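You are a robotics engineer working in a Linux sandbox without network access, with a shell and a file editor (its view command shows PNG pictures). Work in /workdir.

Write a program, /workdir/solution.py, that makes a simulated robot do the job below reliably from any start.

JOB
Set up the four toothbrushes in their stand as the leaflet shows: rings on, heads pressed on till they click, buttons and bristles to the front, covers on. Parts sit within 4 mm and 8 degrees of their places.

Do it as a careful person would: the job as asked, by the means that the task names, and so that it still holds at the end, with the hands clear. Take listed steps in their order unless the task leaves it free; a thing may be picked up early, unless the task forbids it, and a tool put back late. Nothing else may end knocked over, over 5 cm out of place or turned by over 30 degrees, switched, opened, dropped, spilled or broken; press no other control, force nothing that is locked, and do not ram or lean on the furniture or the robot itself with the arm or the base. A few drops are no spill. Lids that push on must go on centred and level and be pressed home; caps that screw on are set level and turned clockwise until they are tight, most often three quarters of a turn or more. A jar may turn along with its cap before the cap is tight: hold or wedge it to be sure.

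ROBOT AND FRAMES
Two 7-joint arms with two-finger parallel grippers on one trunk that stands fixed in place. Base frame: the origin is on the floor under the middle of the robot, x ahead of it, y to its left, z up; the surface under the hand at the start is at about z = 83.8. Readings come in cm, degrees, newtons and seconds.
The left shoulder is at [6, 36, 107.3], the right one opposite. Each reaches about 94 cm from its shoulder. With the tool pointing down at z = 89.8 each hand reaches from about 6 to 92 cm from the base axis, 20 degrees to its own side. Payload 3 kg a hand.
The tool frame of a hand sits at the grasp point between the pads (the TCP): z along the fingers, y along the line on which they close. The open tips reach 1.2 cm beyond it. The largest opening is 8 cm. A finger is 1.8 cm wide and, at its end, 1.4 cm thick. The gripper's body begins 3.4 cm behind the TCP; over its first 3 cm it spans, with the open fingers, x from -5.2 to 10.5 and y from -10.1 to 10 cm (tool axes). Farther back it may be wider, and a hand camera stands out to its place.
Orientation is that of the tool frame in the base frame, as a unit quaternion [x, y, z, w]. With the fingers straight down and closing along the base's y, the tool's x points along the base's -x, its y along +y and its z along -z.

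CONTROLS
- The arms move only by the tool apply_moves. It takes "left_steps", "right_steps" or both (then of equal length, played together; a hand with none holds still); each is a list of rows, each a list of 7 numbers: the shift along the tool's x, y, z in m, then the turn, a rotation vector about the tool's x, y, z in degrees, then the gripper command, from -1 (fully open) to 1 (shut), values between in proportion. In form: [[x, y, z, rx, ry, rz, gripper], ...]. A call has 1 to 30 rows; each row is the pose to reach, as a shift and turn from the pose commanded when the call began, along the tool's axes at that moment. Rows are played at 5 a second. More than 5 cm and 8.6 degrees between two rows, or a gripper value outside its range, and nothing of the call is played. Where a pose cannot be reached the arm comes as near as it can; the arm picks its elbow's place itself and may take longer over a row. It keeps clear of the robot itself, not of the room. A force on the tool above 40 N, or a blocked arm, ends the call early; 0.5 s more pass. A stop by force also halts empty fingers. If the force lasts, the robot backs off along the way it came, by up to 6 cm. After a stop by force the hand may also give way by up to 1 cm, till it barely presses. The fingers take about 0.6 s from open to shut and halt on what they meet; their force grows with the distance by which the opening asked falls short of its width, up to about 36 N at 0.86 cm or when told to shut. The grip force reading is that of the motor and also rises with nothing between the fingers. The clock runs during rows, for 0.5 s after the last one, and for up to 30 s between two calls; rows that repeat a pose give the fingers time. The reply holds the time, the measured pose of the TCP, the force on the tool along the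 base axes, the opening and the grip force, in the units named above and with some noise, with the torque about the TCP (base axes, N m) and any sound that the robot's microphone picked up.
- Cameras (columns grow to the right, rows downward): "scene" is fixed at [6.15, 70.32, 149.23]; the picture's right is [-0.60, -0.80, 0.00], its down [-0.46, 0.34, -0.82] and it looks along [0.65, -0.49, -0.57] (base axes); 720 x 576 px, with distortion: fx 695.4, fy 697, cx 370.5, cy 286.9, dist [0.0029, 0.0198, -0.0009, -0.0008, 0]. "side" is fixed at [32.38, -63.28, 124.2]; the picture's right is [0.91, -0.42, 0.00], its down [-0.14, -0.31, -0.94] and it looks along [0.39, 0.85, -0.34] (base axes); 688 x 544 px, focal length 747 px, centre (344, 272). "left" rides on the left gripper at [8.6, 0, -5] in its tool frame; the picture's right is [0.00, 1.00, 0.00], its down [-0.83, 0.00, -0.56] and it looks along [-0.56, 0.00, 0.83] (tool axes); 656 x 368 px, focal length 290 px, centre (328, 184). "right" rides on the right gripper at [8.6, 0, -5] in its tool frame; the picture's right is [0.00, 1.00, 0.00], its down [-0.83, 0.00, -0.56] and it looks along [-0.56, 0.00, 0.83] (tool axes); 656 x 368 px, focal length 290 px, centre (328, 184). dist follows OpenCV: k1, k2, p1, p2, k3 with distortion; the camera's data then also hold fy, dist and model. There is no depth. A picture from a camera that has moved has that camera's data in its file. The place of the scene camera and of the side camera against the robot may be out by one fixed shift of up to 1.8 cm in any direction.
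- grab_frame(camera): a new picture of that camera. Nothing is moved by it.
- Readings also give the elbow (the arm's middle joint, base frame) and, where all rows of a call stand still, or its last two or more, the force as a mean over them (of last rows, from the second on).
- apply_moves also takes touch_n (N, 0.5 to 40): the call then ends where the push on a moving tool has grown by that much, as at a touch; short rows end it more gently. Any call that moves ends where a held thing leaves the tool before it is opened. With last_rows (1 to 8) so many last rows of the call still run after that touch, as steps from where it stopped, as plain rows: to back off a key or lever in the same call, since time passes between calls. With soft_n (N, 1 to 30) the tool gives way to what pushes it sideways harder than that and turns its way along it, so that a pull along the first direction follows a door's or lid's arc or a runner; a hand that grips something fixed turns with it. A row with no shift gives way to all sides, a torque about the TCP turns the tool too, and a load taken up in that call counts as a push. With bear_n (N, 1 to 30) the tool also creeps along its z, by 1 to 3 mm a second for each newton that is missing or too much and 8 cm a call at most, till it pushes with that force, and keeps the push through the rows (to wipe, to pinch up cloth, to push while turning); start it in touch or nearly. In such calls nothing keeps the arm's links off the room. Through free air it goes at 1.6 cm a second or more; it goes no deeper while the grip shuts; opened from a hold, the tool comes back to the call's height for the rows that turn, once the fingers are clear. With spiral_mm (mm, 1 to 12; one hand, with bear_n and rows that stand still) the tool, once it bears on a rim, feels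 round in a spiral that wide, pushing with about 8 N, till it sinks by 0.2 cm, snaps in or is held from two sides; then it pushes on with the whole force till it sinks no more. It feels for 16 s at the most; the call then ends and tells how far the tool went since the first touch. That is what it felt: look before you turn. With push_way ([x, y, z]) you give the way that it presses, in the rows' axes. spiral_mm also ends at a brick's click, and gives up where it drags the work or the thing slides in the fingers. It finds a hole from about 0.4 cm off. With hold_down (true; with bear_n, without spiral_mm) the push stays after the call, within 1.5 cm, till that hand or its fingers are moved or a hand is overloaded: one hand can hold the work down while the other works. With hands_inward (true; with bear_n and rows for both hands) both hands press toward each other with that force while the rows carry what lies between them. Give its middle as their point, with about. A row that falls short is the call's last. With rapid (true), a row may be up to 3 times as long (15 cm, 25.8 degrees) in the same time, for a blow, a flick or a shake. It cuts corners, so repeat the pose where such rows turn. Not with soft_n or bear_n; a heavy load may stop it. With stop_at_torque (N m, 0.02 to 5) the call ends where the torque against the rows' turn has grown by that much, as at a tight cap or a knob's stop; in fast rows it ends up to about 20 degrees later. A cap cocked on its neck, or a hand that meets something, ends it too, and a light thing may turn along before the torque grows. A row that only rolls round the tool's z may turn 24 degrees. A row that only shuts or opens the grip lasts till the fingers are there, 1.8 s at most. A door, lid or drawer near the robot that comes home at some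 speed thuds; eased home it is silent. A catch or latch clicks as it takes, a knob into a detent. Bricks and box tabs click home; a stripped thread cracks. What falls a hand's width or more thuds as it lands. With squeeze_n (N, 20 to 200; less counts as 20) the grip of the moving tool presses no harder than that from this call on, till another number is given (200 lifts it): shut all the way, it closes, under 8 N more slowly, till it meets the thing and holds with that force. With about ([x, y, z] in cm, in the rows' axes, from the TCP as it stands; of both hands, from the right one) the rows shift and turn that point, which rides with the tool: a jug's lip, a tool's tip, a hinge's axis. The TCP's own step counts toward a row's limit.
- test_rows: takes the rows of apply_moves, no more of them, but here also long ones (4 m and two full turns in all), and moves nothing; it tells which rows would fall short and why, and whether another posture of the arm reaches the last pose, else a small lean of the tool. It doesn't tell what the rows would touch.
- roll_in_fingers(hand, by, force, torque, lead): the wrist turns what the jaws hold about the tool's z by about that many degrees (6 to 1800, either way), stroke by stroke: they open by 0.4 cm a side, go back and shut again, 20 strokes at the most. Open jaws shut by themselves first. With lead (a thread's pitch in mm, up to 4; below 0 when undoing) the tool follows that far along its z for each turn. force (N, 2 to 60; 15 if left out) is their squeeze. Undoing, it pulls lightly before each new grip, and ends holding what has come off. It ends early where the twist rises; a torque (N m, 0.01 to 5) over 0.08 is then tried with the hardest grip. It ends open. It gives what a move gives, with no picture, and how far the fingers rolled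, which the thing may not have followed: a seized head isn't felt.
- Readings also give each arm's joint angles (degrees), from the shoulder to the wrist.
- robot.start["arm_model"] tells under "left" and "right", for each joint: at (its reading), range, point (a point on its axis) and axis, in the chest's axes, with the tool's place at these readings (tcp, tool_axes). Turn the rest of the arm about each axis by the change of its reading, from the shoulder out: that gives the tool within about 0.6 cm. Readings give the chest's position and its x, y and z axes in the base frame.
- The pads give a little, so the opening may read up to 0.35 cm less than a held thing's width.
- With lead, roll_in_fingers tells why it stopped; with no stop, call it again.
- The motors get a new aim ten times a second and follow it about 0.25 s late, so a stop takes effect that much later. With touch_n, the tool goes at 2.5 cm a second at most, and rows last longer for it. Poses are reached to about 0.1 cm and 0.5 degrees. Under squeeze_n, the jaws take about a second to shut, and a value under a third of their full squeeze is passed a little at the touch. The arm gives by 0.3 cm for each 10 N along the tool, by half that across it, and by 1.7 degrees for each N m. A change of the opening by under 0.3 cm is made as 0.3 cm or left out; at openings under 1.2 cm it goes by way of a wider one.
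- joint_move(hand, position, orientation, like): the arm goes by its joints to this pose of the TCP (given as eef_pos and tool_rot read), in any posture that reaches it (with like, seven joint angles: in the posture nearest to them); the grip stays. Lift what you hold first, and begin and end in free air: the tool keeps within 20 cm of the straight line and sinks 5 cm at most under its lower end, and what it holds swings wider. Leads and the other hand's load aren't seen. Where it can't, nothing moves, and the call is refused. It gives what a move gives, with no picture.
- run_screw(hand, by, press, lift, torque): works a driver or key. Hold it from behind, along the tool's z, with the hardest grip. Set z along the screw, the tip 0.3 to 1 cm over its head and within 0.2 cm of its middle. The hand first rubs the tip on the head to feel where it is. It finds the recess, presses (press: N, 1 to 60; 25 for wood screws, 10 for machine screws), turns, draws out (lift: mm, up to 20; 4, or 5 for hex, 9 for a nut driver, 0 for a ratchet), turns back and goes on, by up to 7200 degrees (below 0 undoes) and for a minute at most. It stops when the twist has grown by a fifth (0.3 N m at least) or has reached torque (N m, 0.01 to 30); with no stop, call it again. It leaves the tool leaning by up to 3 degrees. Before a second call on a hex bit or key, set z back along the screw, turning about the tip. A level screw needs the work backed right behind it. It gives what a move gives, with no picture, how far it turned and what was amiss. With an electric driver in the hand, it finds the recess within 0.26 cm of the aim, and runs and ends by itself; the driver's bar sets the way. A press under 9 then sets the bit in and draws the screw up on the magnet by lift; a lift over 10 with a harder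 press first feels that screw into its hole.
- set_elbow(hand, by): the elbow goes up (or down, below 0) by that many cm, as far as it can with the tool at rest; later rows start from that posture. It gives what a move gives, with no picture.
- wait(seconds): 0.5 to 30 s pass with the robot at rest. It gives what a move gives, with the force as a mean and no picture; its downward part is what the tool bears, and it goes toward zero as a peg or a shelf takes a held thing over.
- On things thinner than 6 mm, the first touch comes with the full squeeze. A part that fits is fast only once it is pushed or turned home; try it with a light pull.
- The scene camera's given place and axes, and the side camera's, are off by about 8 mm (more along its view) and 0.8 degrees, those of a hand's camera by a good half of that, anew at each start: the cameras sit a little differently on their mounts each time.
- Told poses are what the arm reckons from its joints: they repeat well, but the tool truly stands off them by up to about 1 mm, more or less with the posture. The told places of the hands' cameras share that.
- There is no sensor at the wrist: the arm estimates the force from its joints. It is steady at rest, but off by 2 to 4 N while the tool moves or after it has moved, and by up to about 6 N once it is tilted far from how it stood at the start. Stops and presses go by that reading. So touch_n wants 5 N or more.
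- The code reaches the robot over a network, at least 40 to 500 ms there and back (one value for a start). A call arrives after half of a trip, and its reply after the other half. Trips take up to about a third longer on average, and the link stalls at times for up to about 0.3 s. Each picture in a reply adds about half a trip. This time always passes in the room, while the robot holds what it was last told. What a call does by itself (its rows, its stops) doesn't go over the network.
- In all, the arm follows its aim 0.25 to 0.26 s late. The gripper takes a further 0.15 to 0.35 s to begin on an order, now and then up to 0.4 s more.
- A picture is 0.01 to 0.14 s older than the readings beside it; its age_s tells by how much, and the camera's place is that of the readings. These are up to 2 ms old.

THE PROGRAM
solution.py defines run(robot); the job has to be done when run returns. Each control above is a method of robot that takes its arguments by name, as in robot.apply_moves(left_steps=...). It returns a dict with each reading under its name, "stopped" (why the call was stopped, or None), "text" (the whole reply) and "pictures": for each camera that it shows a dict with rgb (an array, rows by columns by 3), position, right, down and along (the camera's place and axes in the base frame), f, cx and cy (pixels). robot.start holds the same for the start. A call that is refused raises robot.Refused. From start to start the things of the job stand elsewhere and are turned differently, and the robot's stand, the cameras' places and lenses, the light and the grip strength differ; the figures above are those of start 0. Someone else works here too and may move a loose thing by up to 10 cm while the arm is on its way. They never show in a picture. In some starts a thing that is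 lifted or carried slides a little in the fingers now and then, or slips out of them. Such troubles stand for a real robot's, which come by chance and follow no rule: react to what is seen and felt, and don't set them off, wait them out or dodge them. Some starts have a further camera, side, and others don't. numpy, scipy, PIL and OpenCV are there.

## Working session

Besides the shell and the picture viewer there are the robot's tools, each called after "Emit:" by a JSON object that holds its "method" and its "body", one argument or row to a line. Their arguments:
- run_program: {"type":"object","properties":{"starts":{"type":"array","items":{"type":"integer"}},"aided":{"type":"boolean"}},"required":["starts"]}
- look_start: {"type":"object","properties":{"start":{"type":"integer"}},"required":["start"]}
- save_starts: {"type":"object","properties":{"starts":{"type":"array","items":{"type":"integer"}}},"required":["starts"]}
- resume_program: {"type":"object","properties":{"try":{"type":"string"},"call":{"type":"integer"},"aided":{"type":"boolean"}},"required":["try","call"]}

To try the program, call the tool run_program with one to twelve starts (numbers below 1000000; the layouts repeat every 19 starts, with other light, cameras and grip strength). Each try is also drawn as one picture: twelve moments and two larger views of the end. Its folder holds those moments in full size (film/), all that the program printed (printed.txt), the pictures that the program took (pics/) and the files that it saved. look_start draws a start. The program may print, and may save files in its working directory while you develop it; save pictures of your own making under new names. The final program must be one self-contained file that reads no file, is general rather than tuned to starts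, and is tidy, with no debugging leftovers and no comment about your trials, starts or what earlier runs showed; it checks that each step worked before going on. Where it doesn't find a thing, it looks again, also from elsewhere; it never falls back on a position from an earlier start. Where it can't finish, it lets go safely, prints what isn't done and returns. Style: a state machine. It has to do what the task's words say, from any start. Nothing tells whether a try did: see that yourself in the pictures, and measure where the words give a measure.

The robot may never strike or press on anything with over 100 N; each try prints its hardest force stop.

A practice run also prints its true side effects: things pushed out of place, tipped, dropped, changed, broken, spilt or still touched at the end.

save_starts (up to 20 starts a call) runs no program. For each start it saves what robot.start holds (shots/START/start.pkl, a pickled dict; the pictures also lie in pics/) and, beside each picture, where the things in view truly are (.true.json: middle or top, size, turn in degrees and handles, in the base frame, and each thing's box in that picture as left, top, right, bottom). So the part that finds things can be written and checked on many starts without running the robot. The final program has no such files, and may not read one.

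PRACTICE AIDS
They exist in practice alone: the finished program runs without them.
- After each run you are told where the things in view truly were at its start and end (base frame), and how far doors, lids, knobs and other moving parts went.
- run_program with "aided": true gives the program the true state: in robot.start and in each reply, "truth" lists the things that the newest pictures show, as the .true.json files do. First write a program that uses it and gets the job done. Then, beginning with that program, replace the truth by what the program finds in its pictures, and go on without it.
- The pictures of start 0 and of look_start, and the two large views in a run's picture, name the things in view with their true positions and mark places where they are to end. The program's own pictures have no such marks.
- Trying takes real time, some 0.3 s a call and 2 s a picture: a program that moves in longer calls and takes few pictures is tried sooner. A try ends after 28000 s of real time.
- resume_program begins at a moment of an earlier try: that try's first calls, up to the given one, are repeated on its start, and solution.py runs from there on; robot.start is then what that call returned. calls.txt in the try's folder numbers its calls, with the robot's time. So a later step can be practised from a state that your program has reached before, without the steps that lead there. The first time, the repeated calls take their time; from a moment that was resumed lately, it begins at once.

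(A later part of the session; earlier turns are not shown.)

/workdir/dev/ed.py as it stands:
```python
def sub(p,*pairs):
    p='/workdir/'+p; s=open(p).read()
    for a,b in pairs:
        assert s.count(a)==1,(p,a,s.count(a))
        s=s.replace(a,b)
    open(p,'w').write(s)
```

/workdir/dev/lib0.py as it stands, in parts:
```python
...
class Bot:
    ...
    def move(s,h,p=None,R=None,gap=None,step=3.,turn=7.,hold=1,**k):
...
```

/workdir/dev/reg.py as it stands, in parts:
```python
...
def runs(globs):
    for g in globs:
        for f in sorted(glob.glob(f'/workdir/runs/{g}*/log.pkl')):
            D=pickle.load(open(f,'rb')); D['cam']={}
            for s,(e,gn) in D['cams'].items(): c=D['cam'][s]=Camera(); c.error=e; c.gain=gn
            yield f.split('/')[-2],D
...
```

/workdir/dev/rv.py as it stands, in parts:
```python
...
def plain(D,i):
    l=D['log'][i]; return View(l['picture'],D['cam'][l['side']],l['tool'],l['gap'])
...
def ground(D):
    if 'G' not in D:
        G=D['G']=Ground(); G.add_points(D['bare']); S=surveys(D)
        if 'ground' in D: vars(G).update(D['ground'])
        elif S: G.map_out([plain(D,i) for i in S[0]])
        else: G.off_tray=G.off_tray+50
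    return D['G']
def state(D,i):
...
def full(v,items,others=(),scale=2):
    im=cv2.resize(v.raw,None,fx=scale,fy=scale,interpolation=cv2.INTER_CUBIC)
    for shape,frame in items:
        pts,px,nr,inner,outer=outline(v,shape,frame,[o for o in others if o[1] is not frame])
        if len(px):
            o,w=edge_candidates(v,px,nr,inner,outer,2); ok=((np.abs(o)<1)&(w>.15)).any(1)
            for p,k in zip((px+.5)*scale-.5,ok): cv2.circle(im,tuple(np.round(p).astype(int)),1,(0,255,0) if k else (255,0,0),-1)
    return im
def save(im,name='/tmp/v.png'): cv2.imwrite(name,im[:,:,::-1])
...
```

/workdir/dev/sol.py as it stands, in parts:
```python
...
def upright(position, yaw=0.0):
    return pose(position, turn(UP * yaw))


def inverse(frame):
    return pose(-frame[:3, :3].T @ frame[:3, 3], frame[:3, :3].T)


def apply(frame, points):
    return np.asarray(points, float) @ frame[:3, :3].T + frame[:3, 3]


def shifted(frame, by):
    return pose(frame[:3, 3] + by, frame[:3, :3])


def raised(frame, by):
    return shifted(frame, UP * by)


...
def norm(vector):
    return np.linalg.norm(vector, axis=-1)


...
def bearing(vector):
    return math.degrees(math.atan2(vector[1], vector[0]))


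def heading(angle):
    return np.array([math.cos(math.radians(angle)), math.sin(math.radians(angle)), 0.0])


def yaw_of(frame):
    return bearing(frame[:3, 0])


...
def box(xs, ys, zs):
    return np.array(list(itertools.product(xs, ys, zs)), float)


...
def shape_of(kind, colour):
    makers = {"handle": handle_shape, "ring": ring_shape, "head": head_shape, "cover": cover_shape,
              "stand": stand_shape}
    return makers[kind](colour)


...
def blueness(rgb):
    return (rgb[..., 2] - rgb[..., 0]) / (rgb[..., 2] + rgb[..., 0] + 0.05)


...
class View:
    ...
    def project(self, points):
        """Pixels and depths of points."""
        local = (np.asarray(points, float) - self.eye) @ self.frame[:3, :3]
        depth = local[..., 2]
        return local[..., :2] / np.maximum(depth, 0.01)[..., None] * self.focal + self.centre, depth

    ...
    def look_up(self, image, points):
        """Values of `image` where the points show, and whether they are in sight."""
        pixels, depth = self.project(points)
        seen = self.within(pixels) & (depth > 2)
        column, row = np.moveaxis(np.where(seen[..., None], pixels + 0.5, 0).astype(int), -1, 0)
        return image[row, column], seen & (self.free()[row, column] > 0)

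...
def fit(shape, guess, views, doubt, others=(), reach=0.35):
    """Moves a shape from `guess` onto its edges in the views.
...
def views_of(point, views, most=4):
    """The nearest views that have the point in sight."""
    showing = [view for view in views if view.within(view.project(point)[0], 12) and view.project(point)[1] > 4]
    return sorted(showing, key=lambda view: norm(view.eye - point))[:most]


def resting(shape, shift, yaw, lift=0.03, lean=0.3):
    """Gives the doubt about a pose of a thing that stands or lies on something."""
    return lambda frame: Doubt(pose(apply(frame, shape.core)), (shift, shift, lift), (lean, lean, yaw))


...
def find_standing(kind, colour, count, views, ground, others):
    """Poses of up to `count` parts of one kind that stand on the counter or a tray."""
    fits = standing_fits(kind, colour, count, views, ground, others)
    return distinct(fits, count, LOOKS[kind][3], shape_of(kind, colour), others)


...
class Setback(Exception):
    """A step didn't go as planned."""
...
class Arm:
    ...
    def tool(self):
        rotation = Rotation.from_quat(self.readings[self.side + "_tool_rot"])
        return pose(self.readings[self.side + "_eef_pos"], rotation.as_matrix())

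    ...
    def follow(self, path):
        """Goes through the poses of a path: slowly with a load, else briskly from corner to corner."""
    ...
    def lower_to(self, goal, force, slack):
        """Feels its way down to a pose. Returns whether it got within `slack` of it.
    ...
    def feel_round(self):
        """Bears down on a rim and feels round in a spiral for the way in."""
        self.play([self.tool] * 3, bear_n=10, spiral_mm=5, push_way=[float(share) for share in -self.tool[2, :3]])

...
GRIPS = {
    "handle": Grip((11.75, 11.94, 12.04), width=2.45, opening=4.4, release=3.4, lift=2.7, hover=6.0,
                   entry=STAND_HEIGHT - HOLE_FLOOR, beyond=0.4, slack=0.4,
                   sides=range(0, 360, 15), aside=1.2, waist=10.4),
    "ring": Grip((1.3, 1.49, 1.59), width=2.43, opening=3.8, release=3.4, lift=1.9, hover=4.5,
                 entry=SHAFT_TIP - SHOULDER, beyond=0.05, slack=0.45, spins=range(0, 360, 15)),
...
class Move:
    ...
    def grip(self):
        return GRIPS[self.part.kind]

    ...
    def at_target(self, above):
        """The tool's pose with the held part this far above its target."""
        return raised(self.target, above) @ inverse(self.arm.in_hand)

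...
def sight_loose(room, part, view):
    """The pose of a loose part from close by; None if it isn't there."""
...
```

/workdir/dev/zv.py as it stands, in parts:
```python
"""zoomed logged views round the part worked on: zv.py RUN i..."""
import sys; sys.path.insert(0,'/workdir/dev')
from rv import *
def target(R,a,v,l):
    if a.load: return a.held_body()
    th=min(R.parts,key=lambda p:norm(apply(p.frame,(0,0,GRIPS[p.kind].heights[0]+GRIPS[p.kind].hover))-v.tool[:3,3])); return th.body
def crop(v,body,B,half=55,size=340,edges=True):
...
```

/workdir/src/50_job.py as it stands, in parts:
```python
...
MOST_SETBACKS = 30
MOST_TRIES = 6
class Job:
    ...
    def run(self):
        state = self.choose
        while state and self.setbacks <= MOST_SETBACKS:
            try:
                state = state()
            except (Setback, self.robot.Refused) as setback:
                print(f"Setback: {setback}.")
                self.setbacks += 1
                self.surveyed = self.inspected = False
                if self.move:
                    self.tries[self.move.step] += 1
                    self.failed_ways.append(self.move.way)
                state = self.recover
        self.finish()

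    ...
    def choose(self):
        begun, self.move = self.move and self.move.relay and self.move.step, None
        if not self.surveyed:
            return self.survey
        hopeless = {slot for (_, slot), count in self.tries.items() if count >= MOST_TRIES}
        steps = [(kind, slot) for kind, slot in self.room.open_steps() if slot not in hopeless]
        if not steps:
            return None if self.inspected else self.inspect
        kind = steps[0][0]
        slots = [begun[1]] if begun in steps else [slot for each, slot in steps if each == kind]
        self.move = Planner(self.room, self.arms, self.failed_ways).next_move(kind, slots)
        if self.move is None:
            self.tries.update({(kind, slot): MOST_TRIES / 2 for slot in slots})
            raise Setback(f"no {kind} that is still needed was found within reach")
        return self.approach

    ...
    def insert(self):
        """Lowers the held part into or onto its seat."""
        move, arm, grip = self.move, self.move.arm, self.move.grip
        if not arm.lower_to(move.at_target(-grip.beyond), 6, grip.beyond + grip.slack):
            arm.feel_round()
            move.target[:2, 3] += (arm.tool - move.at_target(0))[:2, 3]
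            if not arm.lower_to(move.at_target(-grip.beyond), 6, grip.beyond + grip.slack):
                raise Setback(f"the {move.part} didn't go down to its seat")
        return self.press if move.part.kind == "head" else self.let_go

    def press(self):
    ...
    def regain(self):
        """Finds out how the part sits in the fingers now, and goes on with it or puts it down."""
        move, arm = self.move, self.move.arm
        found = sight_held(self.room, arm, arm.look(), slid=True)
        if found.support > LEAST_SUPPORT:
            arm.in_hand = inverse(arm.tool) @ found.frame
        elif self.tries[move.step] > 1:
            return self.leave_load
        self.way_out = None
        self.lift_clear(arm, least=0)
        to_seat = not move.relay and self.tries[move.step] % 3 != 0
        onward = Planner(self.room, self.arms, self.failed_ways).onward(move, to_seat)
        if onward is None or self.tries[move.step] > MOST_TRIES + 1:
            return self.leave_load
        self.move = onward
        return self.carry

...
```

```bash
cd /workdir && grep -A7 MISS runs/025_start16/dev.txt | grep -v "sight_" | cut -c1-330 | sed 's/row [0-9]* (\(left\|right\) hand)//; s/.push_way.: \[[^]]*\]//' | head -75
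```

```text
    MISS [-0.13  0.36  0.  ]
      play t=281.4 {'touch_n': 6} n=11 at [76.23 13.6  98.86] left [ 0.06 -0.05  0.98] F [0.  0.6 1.3] gap 2.38 heard '' : TOUCH
      play t=282.9 {'touch_n': 9} n=3 at [76.18 13.65 98.82] left [ 0.01 -0.    0.94] F [0.1 0.4 0.4] gap 2.38 heard '' : TOUCH
      play t=300.3 {'bear_n': 10, 'spiral_mm': 5, } n=3 at [76.65 13.34 98.85] left [ 0.47 -0.31  0.03] F [-0.2  1.4  7.7] gap 2.38 heard '' 
      play t=301.7 {'touch_n': 6} n=3 at [76.64 13.25 98.78] left [-0.01 -0.09  0.9 ] F [-0.8  0.4 -0.4] gap 2.38 heard '' : TOUCH
      play t=303.2 {'touch_n': 9} n=3 at [76.72 13.38 98.67] left [0.07 0.04 0.79] F [ 0.2  1.1 -1.1] gap 2.38 heard '' : TOUCH
  !! insert Setback("the yellow ring didn't go down to its seat")
  recover
--
    MISS [-0.36 -0.13  0.  ]
      play t=476.5 {'touch_n': 6} n=11 at [69.33 -0.19 98.76] left [0.07 0.   0.88] F [ 0.2  0.1 -0.3] gap 2.42 heard '' : TOUCH
      play t=477.9 {'touch_n': 9} n=3 at [69.28 -0.22 98.75] left [ 0.02 -0.03  0.87] F [-0.3  0.8  0.7] gap 2.42 heard '' : TOUCH
      play t=495.4 {'bear_n': 10, 'spiral_mm': 5, } n=3 at [69.09 -0.74 98.8 ] left [-0.19 -0.52  0.05] F [0.9 2.2 7.8] gap 2.42 heard '' 
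      play t=496.8 {'touch_n': 6} n=3 at [69.09 -0.75 98.75] left [ 0.   -0.01  0.87] F [ 0.5  0.5 -0.3] gap 2.42 heard '' : TOUCH
      play t=498.2 {'touch_n': 9} n=3 at [69.23 -0.75 98.64] left [ 0.14 -0.01  0.76] F [ 0.5  0.4 -0.7] gap 2.42 heard '' : TOUCH
  !! insert Setback("the orange ring didn't go down to its seat")
  recover
--
    MISS [ 0.13 -0.36  0.  ]
      play t=642.7 {'touch_n': 6} n=11 at [74.18  8.56 98.83] left [0.02 0.02 0.92] F [0.  0.5 1. ] gap 2.42 heard '' : TOUCH
      play t=644.1 {'touch_n': 9} n=3 at [74.24  8.53 98.84] left [ 0.08 -0.01  0.93] F [-0.1  1.3  0.2] gap 2.42 heard '' : TOUCH
      play t=661.6 {'bear_n': 10, 'spiral_mm': 5, } n=3 at [74.71  8.27 98.81] left [ 0.47 -0.26 -0.03] F [0.4 1.8 7.8] gap 2.42 heard '' 
      play t=663.0 {'touch_n': 6} n=3 at [74.73  8.29 98.7 ] left [0.02 0.02 0.79] F [1.1 0.5 0. ] gap 2.42 heard '' : TOUCH
      play t=664.5 {'touch_n': 9} n=3 at [74.81  8.25 98.7 ] left [ 0.1  -0.02  0.79] F [0.1 0.1 1.1] gap 2.42 heard '' : TOUCH
  !! insert Setback("the red ring didn't go down to its seat")
  recover
--
    MISS [0.36 0.13 0.  ]
      play t=839.5 {'touch_n': 6} n=11 at [72.2   4.49 98.8 ] left [0.05 0.02 0.87] F [ 1.1  0.7 -0.9] gap 2.38 heard '' : TOUCH
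      play t=840.9 {'touch_n': 9} n=3 at [72.21  4.45 98.8 ] left [ 0.06 -0.02  0.87] F [ 0.2  0.9 -0.4] gap 2.38 heard '' : TOUCH
      play t=858.4 {'bear_n': 10, 'spiral_mm': 5, } n=3 at [72.68  4.19 98.78] left [ 0.47 -0.26 -0.02] F [-0.1  0.7  9.1] gap 2.38 heard '' 
      play t=859.9 {'touch_n': 6} n=3 at [72.65  4.09 98.72] left [-0.03 -0.1   0.79] F [-0.8  0.1  0.4] gap 2.38 heard '' : TOUCH
      play t=861.3 {'touch_n': 9} n=3 at [72.79  4.19 98.62] left [0.11 0.   0.69] F [-1.   0.4  9. ] gap 2.38 heard '' 
  !! insert Setback("the green ring didn't go down to its seat")
  recover
--
    MISS [-0.15  0.42  0.  ]
      play t=1095.3 {'touch_n': 6} n=9 at [ 76.12  13.75 104.14] left [ 0.   -0.03  2.09] F [-0.1  0.4  0.3] gap 0.66 heard '' : TOUCH
      play t=1096.8 {'touch_n': 9} n=6 at [ 76.12  13.78 104.13] left [0.   0.   2.08] F [-0.5 -0.7  0.1] gap 0.66 heard '' : TOUCH
      play t=1114.2 {'bear_n': 10, 'spiral_mm': 5, } n=3 at [ 75.88  13.28 104.16] left [-0.24 -0.5   0.03] F [-0.2  0.5  6.5] gap 0.66 heard '' 
      play t=1115.7 {'touch_n': 6} n=7 at [ 75.94  13.3  104.16] left [0.06 0.02 2.11] F [ 0.   0.5 -1.2] gap 0.66 heard '' : TOUCH
      play t=1117.2 {'touch_n': 9} n=7 at [ 75.84  13.21 104.14] left [-0.04 -0.07  2.09] F [ 1.2  0.6 -0.6] gap 0.66 heard '' : TOUCH
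  !! insert Setback("the head didn't go down to its seat")
  recover
--
    MISS [-0.42 -0.15  0.  ]
      play t=1273.9 {'touch_n': 6} n=9 at [ 73.75   8.62 104.28] left [0.02 0.   2.14] F [1.6 2.8 3.4] gap 0.66 heard '' : TOUCH
      play t=1275.5 {'touch_n': 9} n=7 at [ 73.79   8.62 104.28] left [0.06 0.   2.14] F [0.4 1.1 2.1] gap 0.66 heard '' : TOUCH
      play t=1293.0 {'bear_n': 10, 'spiral_mm': 5, } n=3 at [ 74.17   8.36 104.29] left [ 0.38 -0.26  0.01] F [0.3 2.8 8.6] gap 0.66 heard '' 
      play t=1294.3 {'touch_n': 6} n=7 at [ 74.21   8.36 104.26] left [0.04 0.   2.12] F [0.4 2.7 1.9] gap 0.66 heard '' : TOUCH
      play t=1295.8 {'touch_n': 9} n=7 at [ 74.21   8.26 104.28] left [ 0.04 -0.1   2.14] F [2.  2.  1.5] gap 0.66 heard '' : TOUCH
  !! insert Setback("the head didn't go down to its seat")
  recover
--
    MISS [ 0.15 -0.42  0.  ]
      play t=1442.4 {'touch_n': 6} n=9 at [ 72.1    3.86 104.23] left [ 0.02 -0.02  2.14] F [1.8 4.1 4. ] gap 0.66 heard '' : TOUCH
      play t=1444.0 {'touch_n': 9} n=7 at [ 72.12   3.9  104.23] left [0.04 0.02 2.14] F [1.6 2.4 3.4] gap 0.66 heard '' : TOUCH
      play t=1461.4 {'bear_n': 10, 'spiral_mm': 5, } n=3 at [ 71.94   3.44 104.23] left [-0.18 -0.46  0.  ] F [ 4.4  3.7 11.2] gap 0.66 heard '' 
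      play t=1462.9 {'touch_n': 6} n=7 at [ 71.96   3.47 104.21] left [0.02 0.03 2.12] F [1.6 1.9 4.1] gap 0.66 heard '' : TOUCH
      play t=1464.5 {'touch_n': 9} n=7 at [ 71.94   3.48 104.2 ] left [0.   0.04 2.11] F [2.5 1.8 3.2] gap 0.66 heard '' : TOUCH
  !! insert Setback("the head didn't go down to its seat")
  recover
--
    MISS [0.42 0.15 0.  ]
      play t=1618.9 {'touch_n': 6} n=9 at [ 70.09  -0.06 104.16] left [0.03 0.   2.05] F [3.1 3.2 2.5] gap 0.66 heard '' : TOUCH
      play t=1620.3 {'touch_n': 9} n=6 at [ 70.11  -0.06 104.16] left [0.05 0.   2.05] F [1.  2.8 1.8] gap 0.66 heard '' : TOUCH
      play t=1637.7 {'bear_n': 10, 'spiral_mm': 5, } n=3 at [ 69.83  -0.5  104.19] left [-0.28 -0.44  0.03] F [ 2.6  2.2 11. ] gap 0.66 heard '' 
      play t=1639.1 {'touch_n': 6} n=6 at [ 69.82  -0.56 104.14] left [-0.01 -0.06  2.03] F [4.4 3.3 4.1] gap 0.66 heard '' : TOUCH
      play t=1640.5 {'touch_n': 9} n=6 at [ 69.85  -0.53 104.15] left [ 0.02 -0.03  2.04] F [0.9 1.6 2.8] gap 0.66 heard '' : TOUCH
  !! insert Setback("the head didn't go down to its seat")
  recover
--
    MISS [-0.15  0.42  0.  ]
      play t=1796.2 {'touch_n': 6} n=9 at [ 73.57   9.34 104.93] left [-0.01  0.    0.08] F [2.9 2.3 2.3] gap 2.22 heard '' 
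== call 603 t=1800 cpu=309 cover at [ 71.51 -16.88  84.53] -> 0  left side 0 pitch 30 cost 3.0
```

```bash
cd /workdir && tail -42 runs/025_start16/dev.txt | cut -c1-230 | sed 's/row [0-9]* (\(left\|right\) hand)//; s/.push_way.: \[[^]]*\]//'
```

```text
    sight_fitted #146 pink handle s 0.93/83 own 0.90 b 1.00 d [-0.   -0.01  0.02] 0 err [-0.02 -0.02  0.07] 1 lean 0.1/0
    sight_fitted #146 purple handle s 0.90/89 own 0.89 b 1.00 d [-0.12  0.06  0.01] 2 err [-0.07 -0.03  0.06] 2 lean 0.0/0
    sight_fitted #146 yellow ring s 1.00/31 own 1.00 b 0.00 d [-0.08 -0.01 -0.02] 0 err [-0.05  0.   -0.06] 0 lean 0.0/0
    sight_fitted #146 orange ring s 0.93/40 own 0.93 b 0.00 d [-0.25 -0.17 -0.01] -0 err [-0.1   0.02 -0.05] 0 lean 0.1/0
    sight_fitted #146 red ring s 0.90/40 own 0.90 b 0.00 d [-0.18  0.05 -0.04] -0 err [-0.07 -0.05 -0.08] -0 lean 0.1/0
    sight_fitted #146 green ring s 0.96/28 own 0.96 b 0.00 d [-0.    0.01 -0.03] -0 err [-0.01 -0.02 -0.07] 0 lean 0.0/0
    sight_fitted #146 head s 0.90/120 own 1.00 b 0.00 d [-0.14  0.06  0.01] 3 err [-0.08 -0.08  0.01] 2 lean 0.3/0
    sight_fitted #146 head s 0.86/113 own 1.00 b 0.00 d [-0.34 -0.01 -0.03] 0 
    sight_fitted #146 head s 0.93/115 own 1.00 b 0.00 d [-0.18  0.02  0.02] -0 err [-0.09  0.05  0.01] -1 lean 0.5/0
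    sight_fitted #146 head s 0.88/120 own 1.00 b 0.00 d [-0.33  0.    0.01] -1 err [ 0.   -0.03  0.  ] -0 lean 0.7/1
== call 586 t=1755 cpu=306 cover at [ 71.56 -23.47  84.55] -> 1  right side 0 pitch 20 cost 3.0
    sight_loose #147 cover d [ 0.1  -0.02 -0.01] -1 err [ 0.06 -0.09 -0.01] -1 lean 0.0/0
      play t=1774.8 {'touch_n': 6} n=13 at [ 71.62 -23.49  86.98] left [-0.04 -0.    0.02] F [1.9 0.6 4.1] gap 3.74 heard '' 
    sight_held #148 cover s 0.96/102 d [0.03 0.03 0.11] [0.15 0.06 0.01] err [0.05 0.   0.  ] 0 lean 0.3/0
    sight_fitted #148 head s 0.92/150 own 0.91 b 0.00 d [-0.3  -0.03  0.07] -1 
    MISS [-0.15  0.42  0.  ]
      play t=1796.2 {'touch_n': 6} n=9 at [ 73.57   9.34 104.93] left [-0.01  0.    0.08] F [2.9 2.3 2.3] gap 2.22 heard '' 
    sight_fitted #149 cover s 0.98/100 own 0.98 b 0.00 d [ 0.15 -0.13 -0.03] 1 err [ 0.06  0.04 -0.08] 0 lean 0.1/0
== call 603 t=1800 cpu=309 cover at [ 71.51 -16.88  84.53] -> 0  left side 0 pitch 30 cost 3.0
    sight_loose #150 cover d [ 0.01  0.01 -0.02] -0 err [ 0.02 -0.07 -0.04] -1 lean 0.2/0
      play t=1824.5 {'touch_n': 6} n=13 at [ 71.58 -16.93  86.98] left [ 0.06 -0.07 -0.02] F [-1.5 -0.7 -0.8] gap 3.78 heard '' 
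    sight_held #151 cover s 0.95/115 d [ 0.01 -0.02  0.03] [ 0.04 -0.41  0.  ] err [ 0.03 -0.07 -0.01] 1 lean 0.5/0
    sight_fitted #151 head s 0.89/185 own 0.93 b 0.00 d [ 0.05  0.01 -0.05] 1 err [ 0.11 -0.13 -0.06] -0 lean 0.3/0
    MISS [-0.42 -0.15  0.  ]
      play t=1848.2 {'touch_n': 6} n=9 at [ 75.58  13.34 104.92] left [-0.04  0.06  0.09] F [-0.7 -0.5  1.6] gap 2.22 heard '' 
    sight_fitted #152 cover s 0.91/109 own 0.91 b 0.00 d [ 0.21  0.07 -0.06] 0 err [ 0.02 -0.08 -0.11] 0 lean 0.2/0
== call 622 t=1851 cpu=312 cover at [ 71.43 -10.26  84.54] -> 2  right side 0 pitch 20 cost 1.8
    sight_loose #153 cover d [0.01 0.1  0.  ] 0 err [ 0.04  0.05 -0.01] 0 lean 0.4/0
      play t=1872.0 {'touch_n': 6} n=13 at [ 71.39 -10.15  86.97] left [-0.05 -0.01  0.01] F [ 5.3 -0.2  3.2] gap 3.82 heard '' 
    sight_held #154 cover s 0.80/108 d [ 0.05 -0.04  0.04] [-0.33 -0.34  0.  ] err [0.05 0.06 0.  ] -0 lean 0.7/0
    sight_fitted #154 head s 0.84/139 own 0.77 b 0.00 d [-0.02 -0.13  0.1 ] -3 err [ 0.07 -0.1   0.1 ] -3 lean 0.6/0
    MISS [ 0.15 -0.42  0.  ]
      play t=1888.8 {'touch_n': 6} n=9 at [ 71.7   3.9 107.1] left [-0.03 -0.04  2.15] F [-0.1 -0.6  4.4] gap 2.22 heard '' : TOUCH
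      play t=1890.4 {'touch_n': 9} n=7 at [ 71.71   3.92 107.1 ] left [-0.02 -0.02  2.15] F [1.4 1.  3.1] gap 2.22 heard '' : TOUCH
      play t=1907.9 {'bear_n': 10, 'spiral_mm': 5, } n=3 at [ 72.17   3.66 107.11] left [ 0.46 -0.26  0.01] F [2.5 2.5 9.7] gap 2.22 heard '' 
      play t=1909.3 {'touch_n': 6} n=7 at [ 72.15   3.65 107.08] left [-0.02 -0.01  2.13] F [ 2.4 -1.5  0.2] gap 2.22 heard '' : TOUCH
      play t=1910.8 {'touch_n': 9} n=7 at [ 72.22   3.63 107.08] left [ 0.05 -0.03  2.13] F [1.5 0.3 0.8] gap 2.22 heard '' : TOUCH
  !! insert Setback("the cover didn't go down to its seat")
  leave_load
      play t=1912.1 {'touch_n': 5} n=29 at [ 72.26   3.68 107.08] left [ 0.04  0.05 21.18] F [0.9 0.6 1.9] gap 2.22 heard '' : TOUCH
  recover
end t=1923 cpu=314 pics=155 setbacks=9
```

```bash
cd /workdir && cat > /tmp/e.py <<'EOF'
import sys; sys.path.insert(0,'/workdir/dev')
from ed import sub
sub('src/50_job.py',
('''        if not arm.lower_to(move.at_target(-grip.beyond), 6, grip.beyond + grip.slack):
            arm.feel_round()
            move.target[:2, 3] += (arm.tool - move.at_target(0))[:2, 3]
            if not arm.lower_to(move.at_target(-grip.beyond), 6, grip.beyond + grip.slack):
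                raise Setback(f"the {move.part} didn't go down to its seat")
        return self.press if move.part.kind == "head" else self.let_go
''','''        seen, line_of_sight = move.target, heading(bearing(arm.tool[:3, 1]) - 90)
        for beside in (0.0, -0.25, 0.25):  # along its line of sight the camera judges least well
            if beside and move.part.kind == "handle":
                arm.feel_round()
                move.target = shifted(move.target, (arm.tool - move.at_target(0))[:3, 3] * [1, 1, 0])
            elif beside:
                move.target, height = shifted(seen, beside * line_of_sight), (arm.tool - move.at_target(0))[2, 3]
                arm.follow([raised(arm.tool, 0.5), move.at_target(height + 0.5)])
            if arm.lower_to(move.at_target(-grip.beyond), 6, grip.beyond + grip.slack):
                return self.press if move.part.kind == "head" else self.let_go
        raise Setback(f"the {move.part} didn't go down to its seat")
'''),
('''        while state and self.setbacks <= MOST_SETBACKS:''','''        while state and self.setbacks <= MOST_SETBACKS + MOST_TRIES:'''),
('''        begun, self.move = self.move and self.move.relay and self.move.step, None
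''','''        begun, self.move = self.move and self.move.relay and self.move.step, None
        if self.setbacks > MOST_SETBACKS:
            return None
'''),
('''self.tries[move.step] % 3 != 0
''','''self.tries[move.step] % 3 != 0 and self.setbacks <= MOST_SETBACKS
'''))
EOF
python3 /tmp/e.py; python3 dev/build.py
cat > /tmp/g2.py <<'EOF'
import sys; sys.path.insert(0,'/workdir/dev')
from reg import *
from zv import crop
name,D=next(runs(['022_start8'])); G=ground(D); sh=shape_of('cover','blue')
S=[plain(D,i) for i in range(18,42)]; C=[plain(D,i) for i in range(42,len(D['log']))]
F=find_standing('cover','blue',4,S,G,[]); ims=[]
for f in F[:4]:
    V=views_of(f[:3,3],C,4)
    ims.append(np.hstack([crop(v,(sh,f),[],half=int(2.0*v.focal/v.project(f[:3,3])[1]),size=260,edges=False) for v in V]))
im=np.vstack(ims).astype(float); save(np.clip(im*1.5,0,255).astype(np.uint8))
EOF
OMP_NUM_THREADS=1 python3 /tmp/g2.py
```

```text
(no output)
```

View /tmp/v.png

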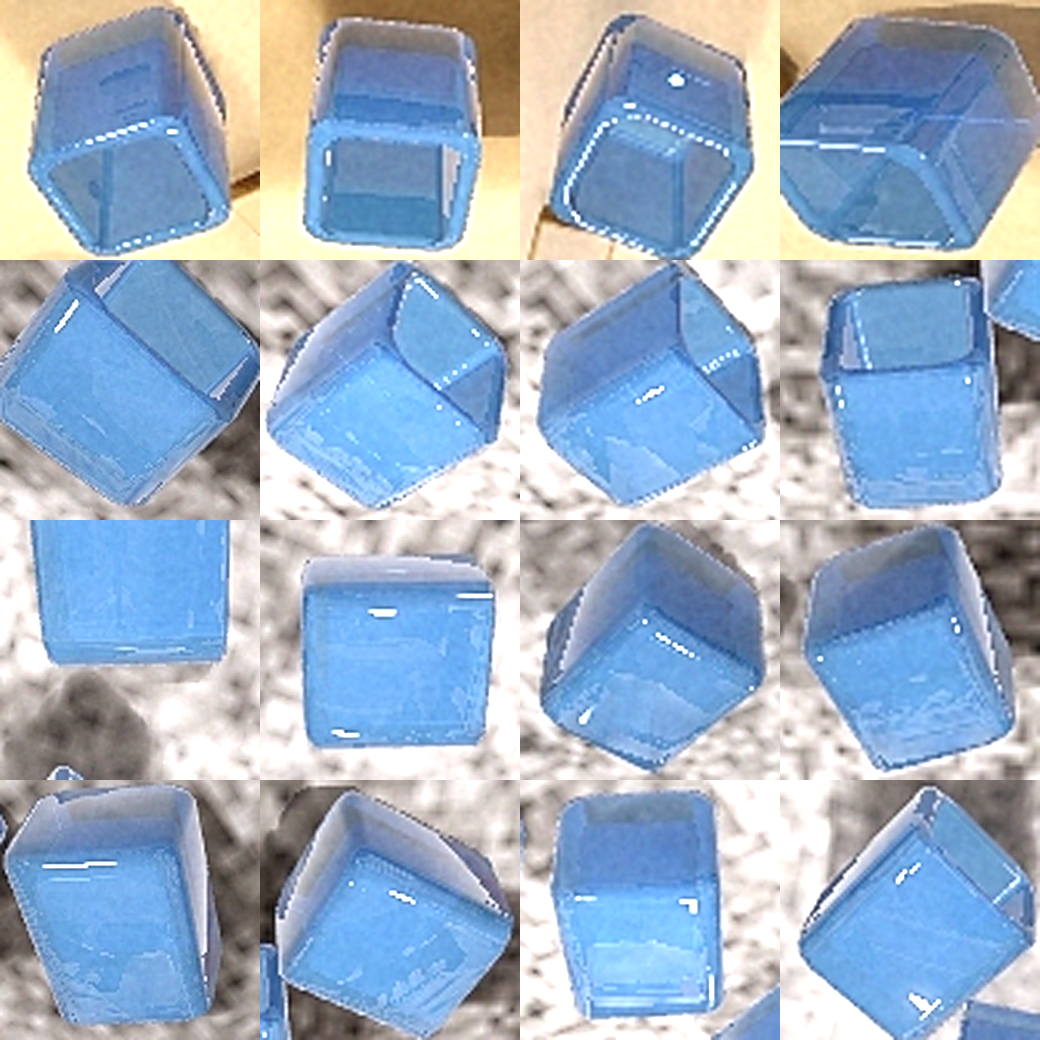

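```bash
cd /workdir && cat > /tmp/g3.py <<'EOF'
import sys; sys.path.insert(0,'/workdir/dev')
from reg import *
sh=shape_of('cover','blue')
def col(v,frame,pts):
    c,seen=v.look_up(v.rgb,apply(frame,pts)); return np.median(c,0) if seen.all() else np.full(3,np.nan)
def feats(v,frame,half=(1.14,1.14),H=2.5):
    g=np.linspace(-.55,.55,5); top=col(v,frame,box(g,g,(H,)))
    r=1.0; rim=np.vstack([box(g,(-r,r),(H,)),box((-r,r),g,(H,))]); rimc=col(v,frame,rim)
    out=[top.mean()/rimc.mean()]; eye=apply(inverse(frame),v.eye)
    for k,a in enumerate((0,90,180,270)):
        f=frame@upright((0,0,0),a); e=apply(inverse(f),v.eye)-[1.14,0,.6]
        if e[0]/norm(e)>0.35:
            c=col(v,f,box((half[k%2],),(-.4,-.2,0,.2,.4),(.45,.6,.75,.9)))
            out.append((a,round(e[0]/norm(e),2),round(float(blueness(c)/blueness(top)),2),round(float(c[2]/top[2]),2), round(float((c[1]-c[0])/(top[1]-top[0])),2)))
    return out
np.set_printoptions(legacy='1.25')
name,D=next(runs(['022_start8'])); G=ground(D)
S=[plain(D,i) for i in range(18,42)]; C=[plain(D,i) for i in range(42,len(D['log']))]
F=find_standing('cover','blue',4,S,G,[])
for n,f in enumerate(F):
    V=views_of(f[:3,3],C,4); f=fit(sh,f,V,resting(sh,.3,8,.03,.3)(f),[]).frame; print(f[:3,3],yaw_of(f))
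    for v in V: print('   ',feats(v,f,H=2.5 if n==0 else 2.28))
T=[];Q=[]
for name,D in runs(['016','020','021','023']):
    for i,l in enumerate(D['log']):
        if l['state']!='approach': continue
        R,a,v=state(D,i); th=min([p for p in R.parts if p.slot is None],key=lambda p:norm(apply(p.frame,(0,0,GRIPS[p.kind].heights[0]+GRIPS[p.kind].hover))-v.tool[:3,3]))
        if th.kind!='cover': continue
        f=sight_loose(R,th,v)
        if f is None: continue
        o=feats(v,f); T.append(o[0]); Q+= [x[1:] for x in o[1:]]
print('top',np.nanpercentile(T,[0,2,10,50,90,100]),len(T)); print(np.nanpercentile(Q,[0,2,10,50,90,98,100],axis=0))
EOF
OMP_NUM_THREADS=1 python3 /tmp/g3.py
```

```text
[69.12  -6.404 84.654] -7.235642682143911
    [0.9010432, (270, 0.53, 0.35, 0.79, 0.32)]
    [0.7173487, (180, 0.56, 0.05, 0.66, 0.03)]
    [0.9391681, (90, 0.44, 0.15, 0.87, 0.12)]
    [0.8322864, (90, 0.47, 0.35, 0.86, 0.25), (180, 0.59, 0.51, 0.74, 0.22)]
[67.582  4.447 83.876] 6.703881897660922
    [1.068671, (180, 0.52, 0.84, 0.87, 0.75)]
    [1.0161735, (180, 0.51, 0.92, 0.87, 0.9)]
    [1.0199488, (270, 0.46, 0.84, 0.74, 0.53)]
    [0.98535234, (180, 0.56, 0.83, 0.87, 0.81)]
[65.037 11.723 83.778] 21.259200486983833
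    [nan]
    [1.1034204]
    [1.0009531, (180, 0.47, 0.52, 0.64, 0.33)]
    [0.9949364, (180, 0.51, 0.38, 0.62, 0.26)]
[65.359  6.798 83.76 ] 63.11780433239412
    [1.030707, (180, 0.35, 0.23, 0.77, 0.19)]
    [1.008475]
    [1.161708, (180, 0.62, 0.8, 0.63, 0.52)]
    [1.0744632]
top [0.876 0.9   0.934 1.004 1.106 1.204] 80
[[ 0.55   0.15   0.5   -0.03 ]
 [ 0.562  0.179  0.52  -0.004]
 [ 0.62   0.257  0.559  0.039]
 [ 0.74   0.675  0.65   0.345]
 [ 0.82   1.123  0.72   0.662]
 [ 0.834  1.337  0.738  0.829]
 [ 0.85   1.52   0.77   0.93 ]]
```

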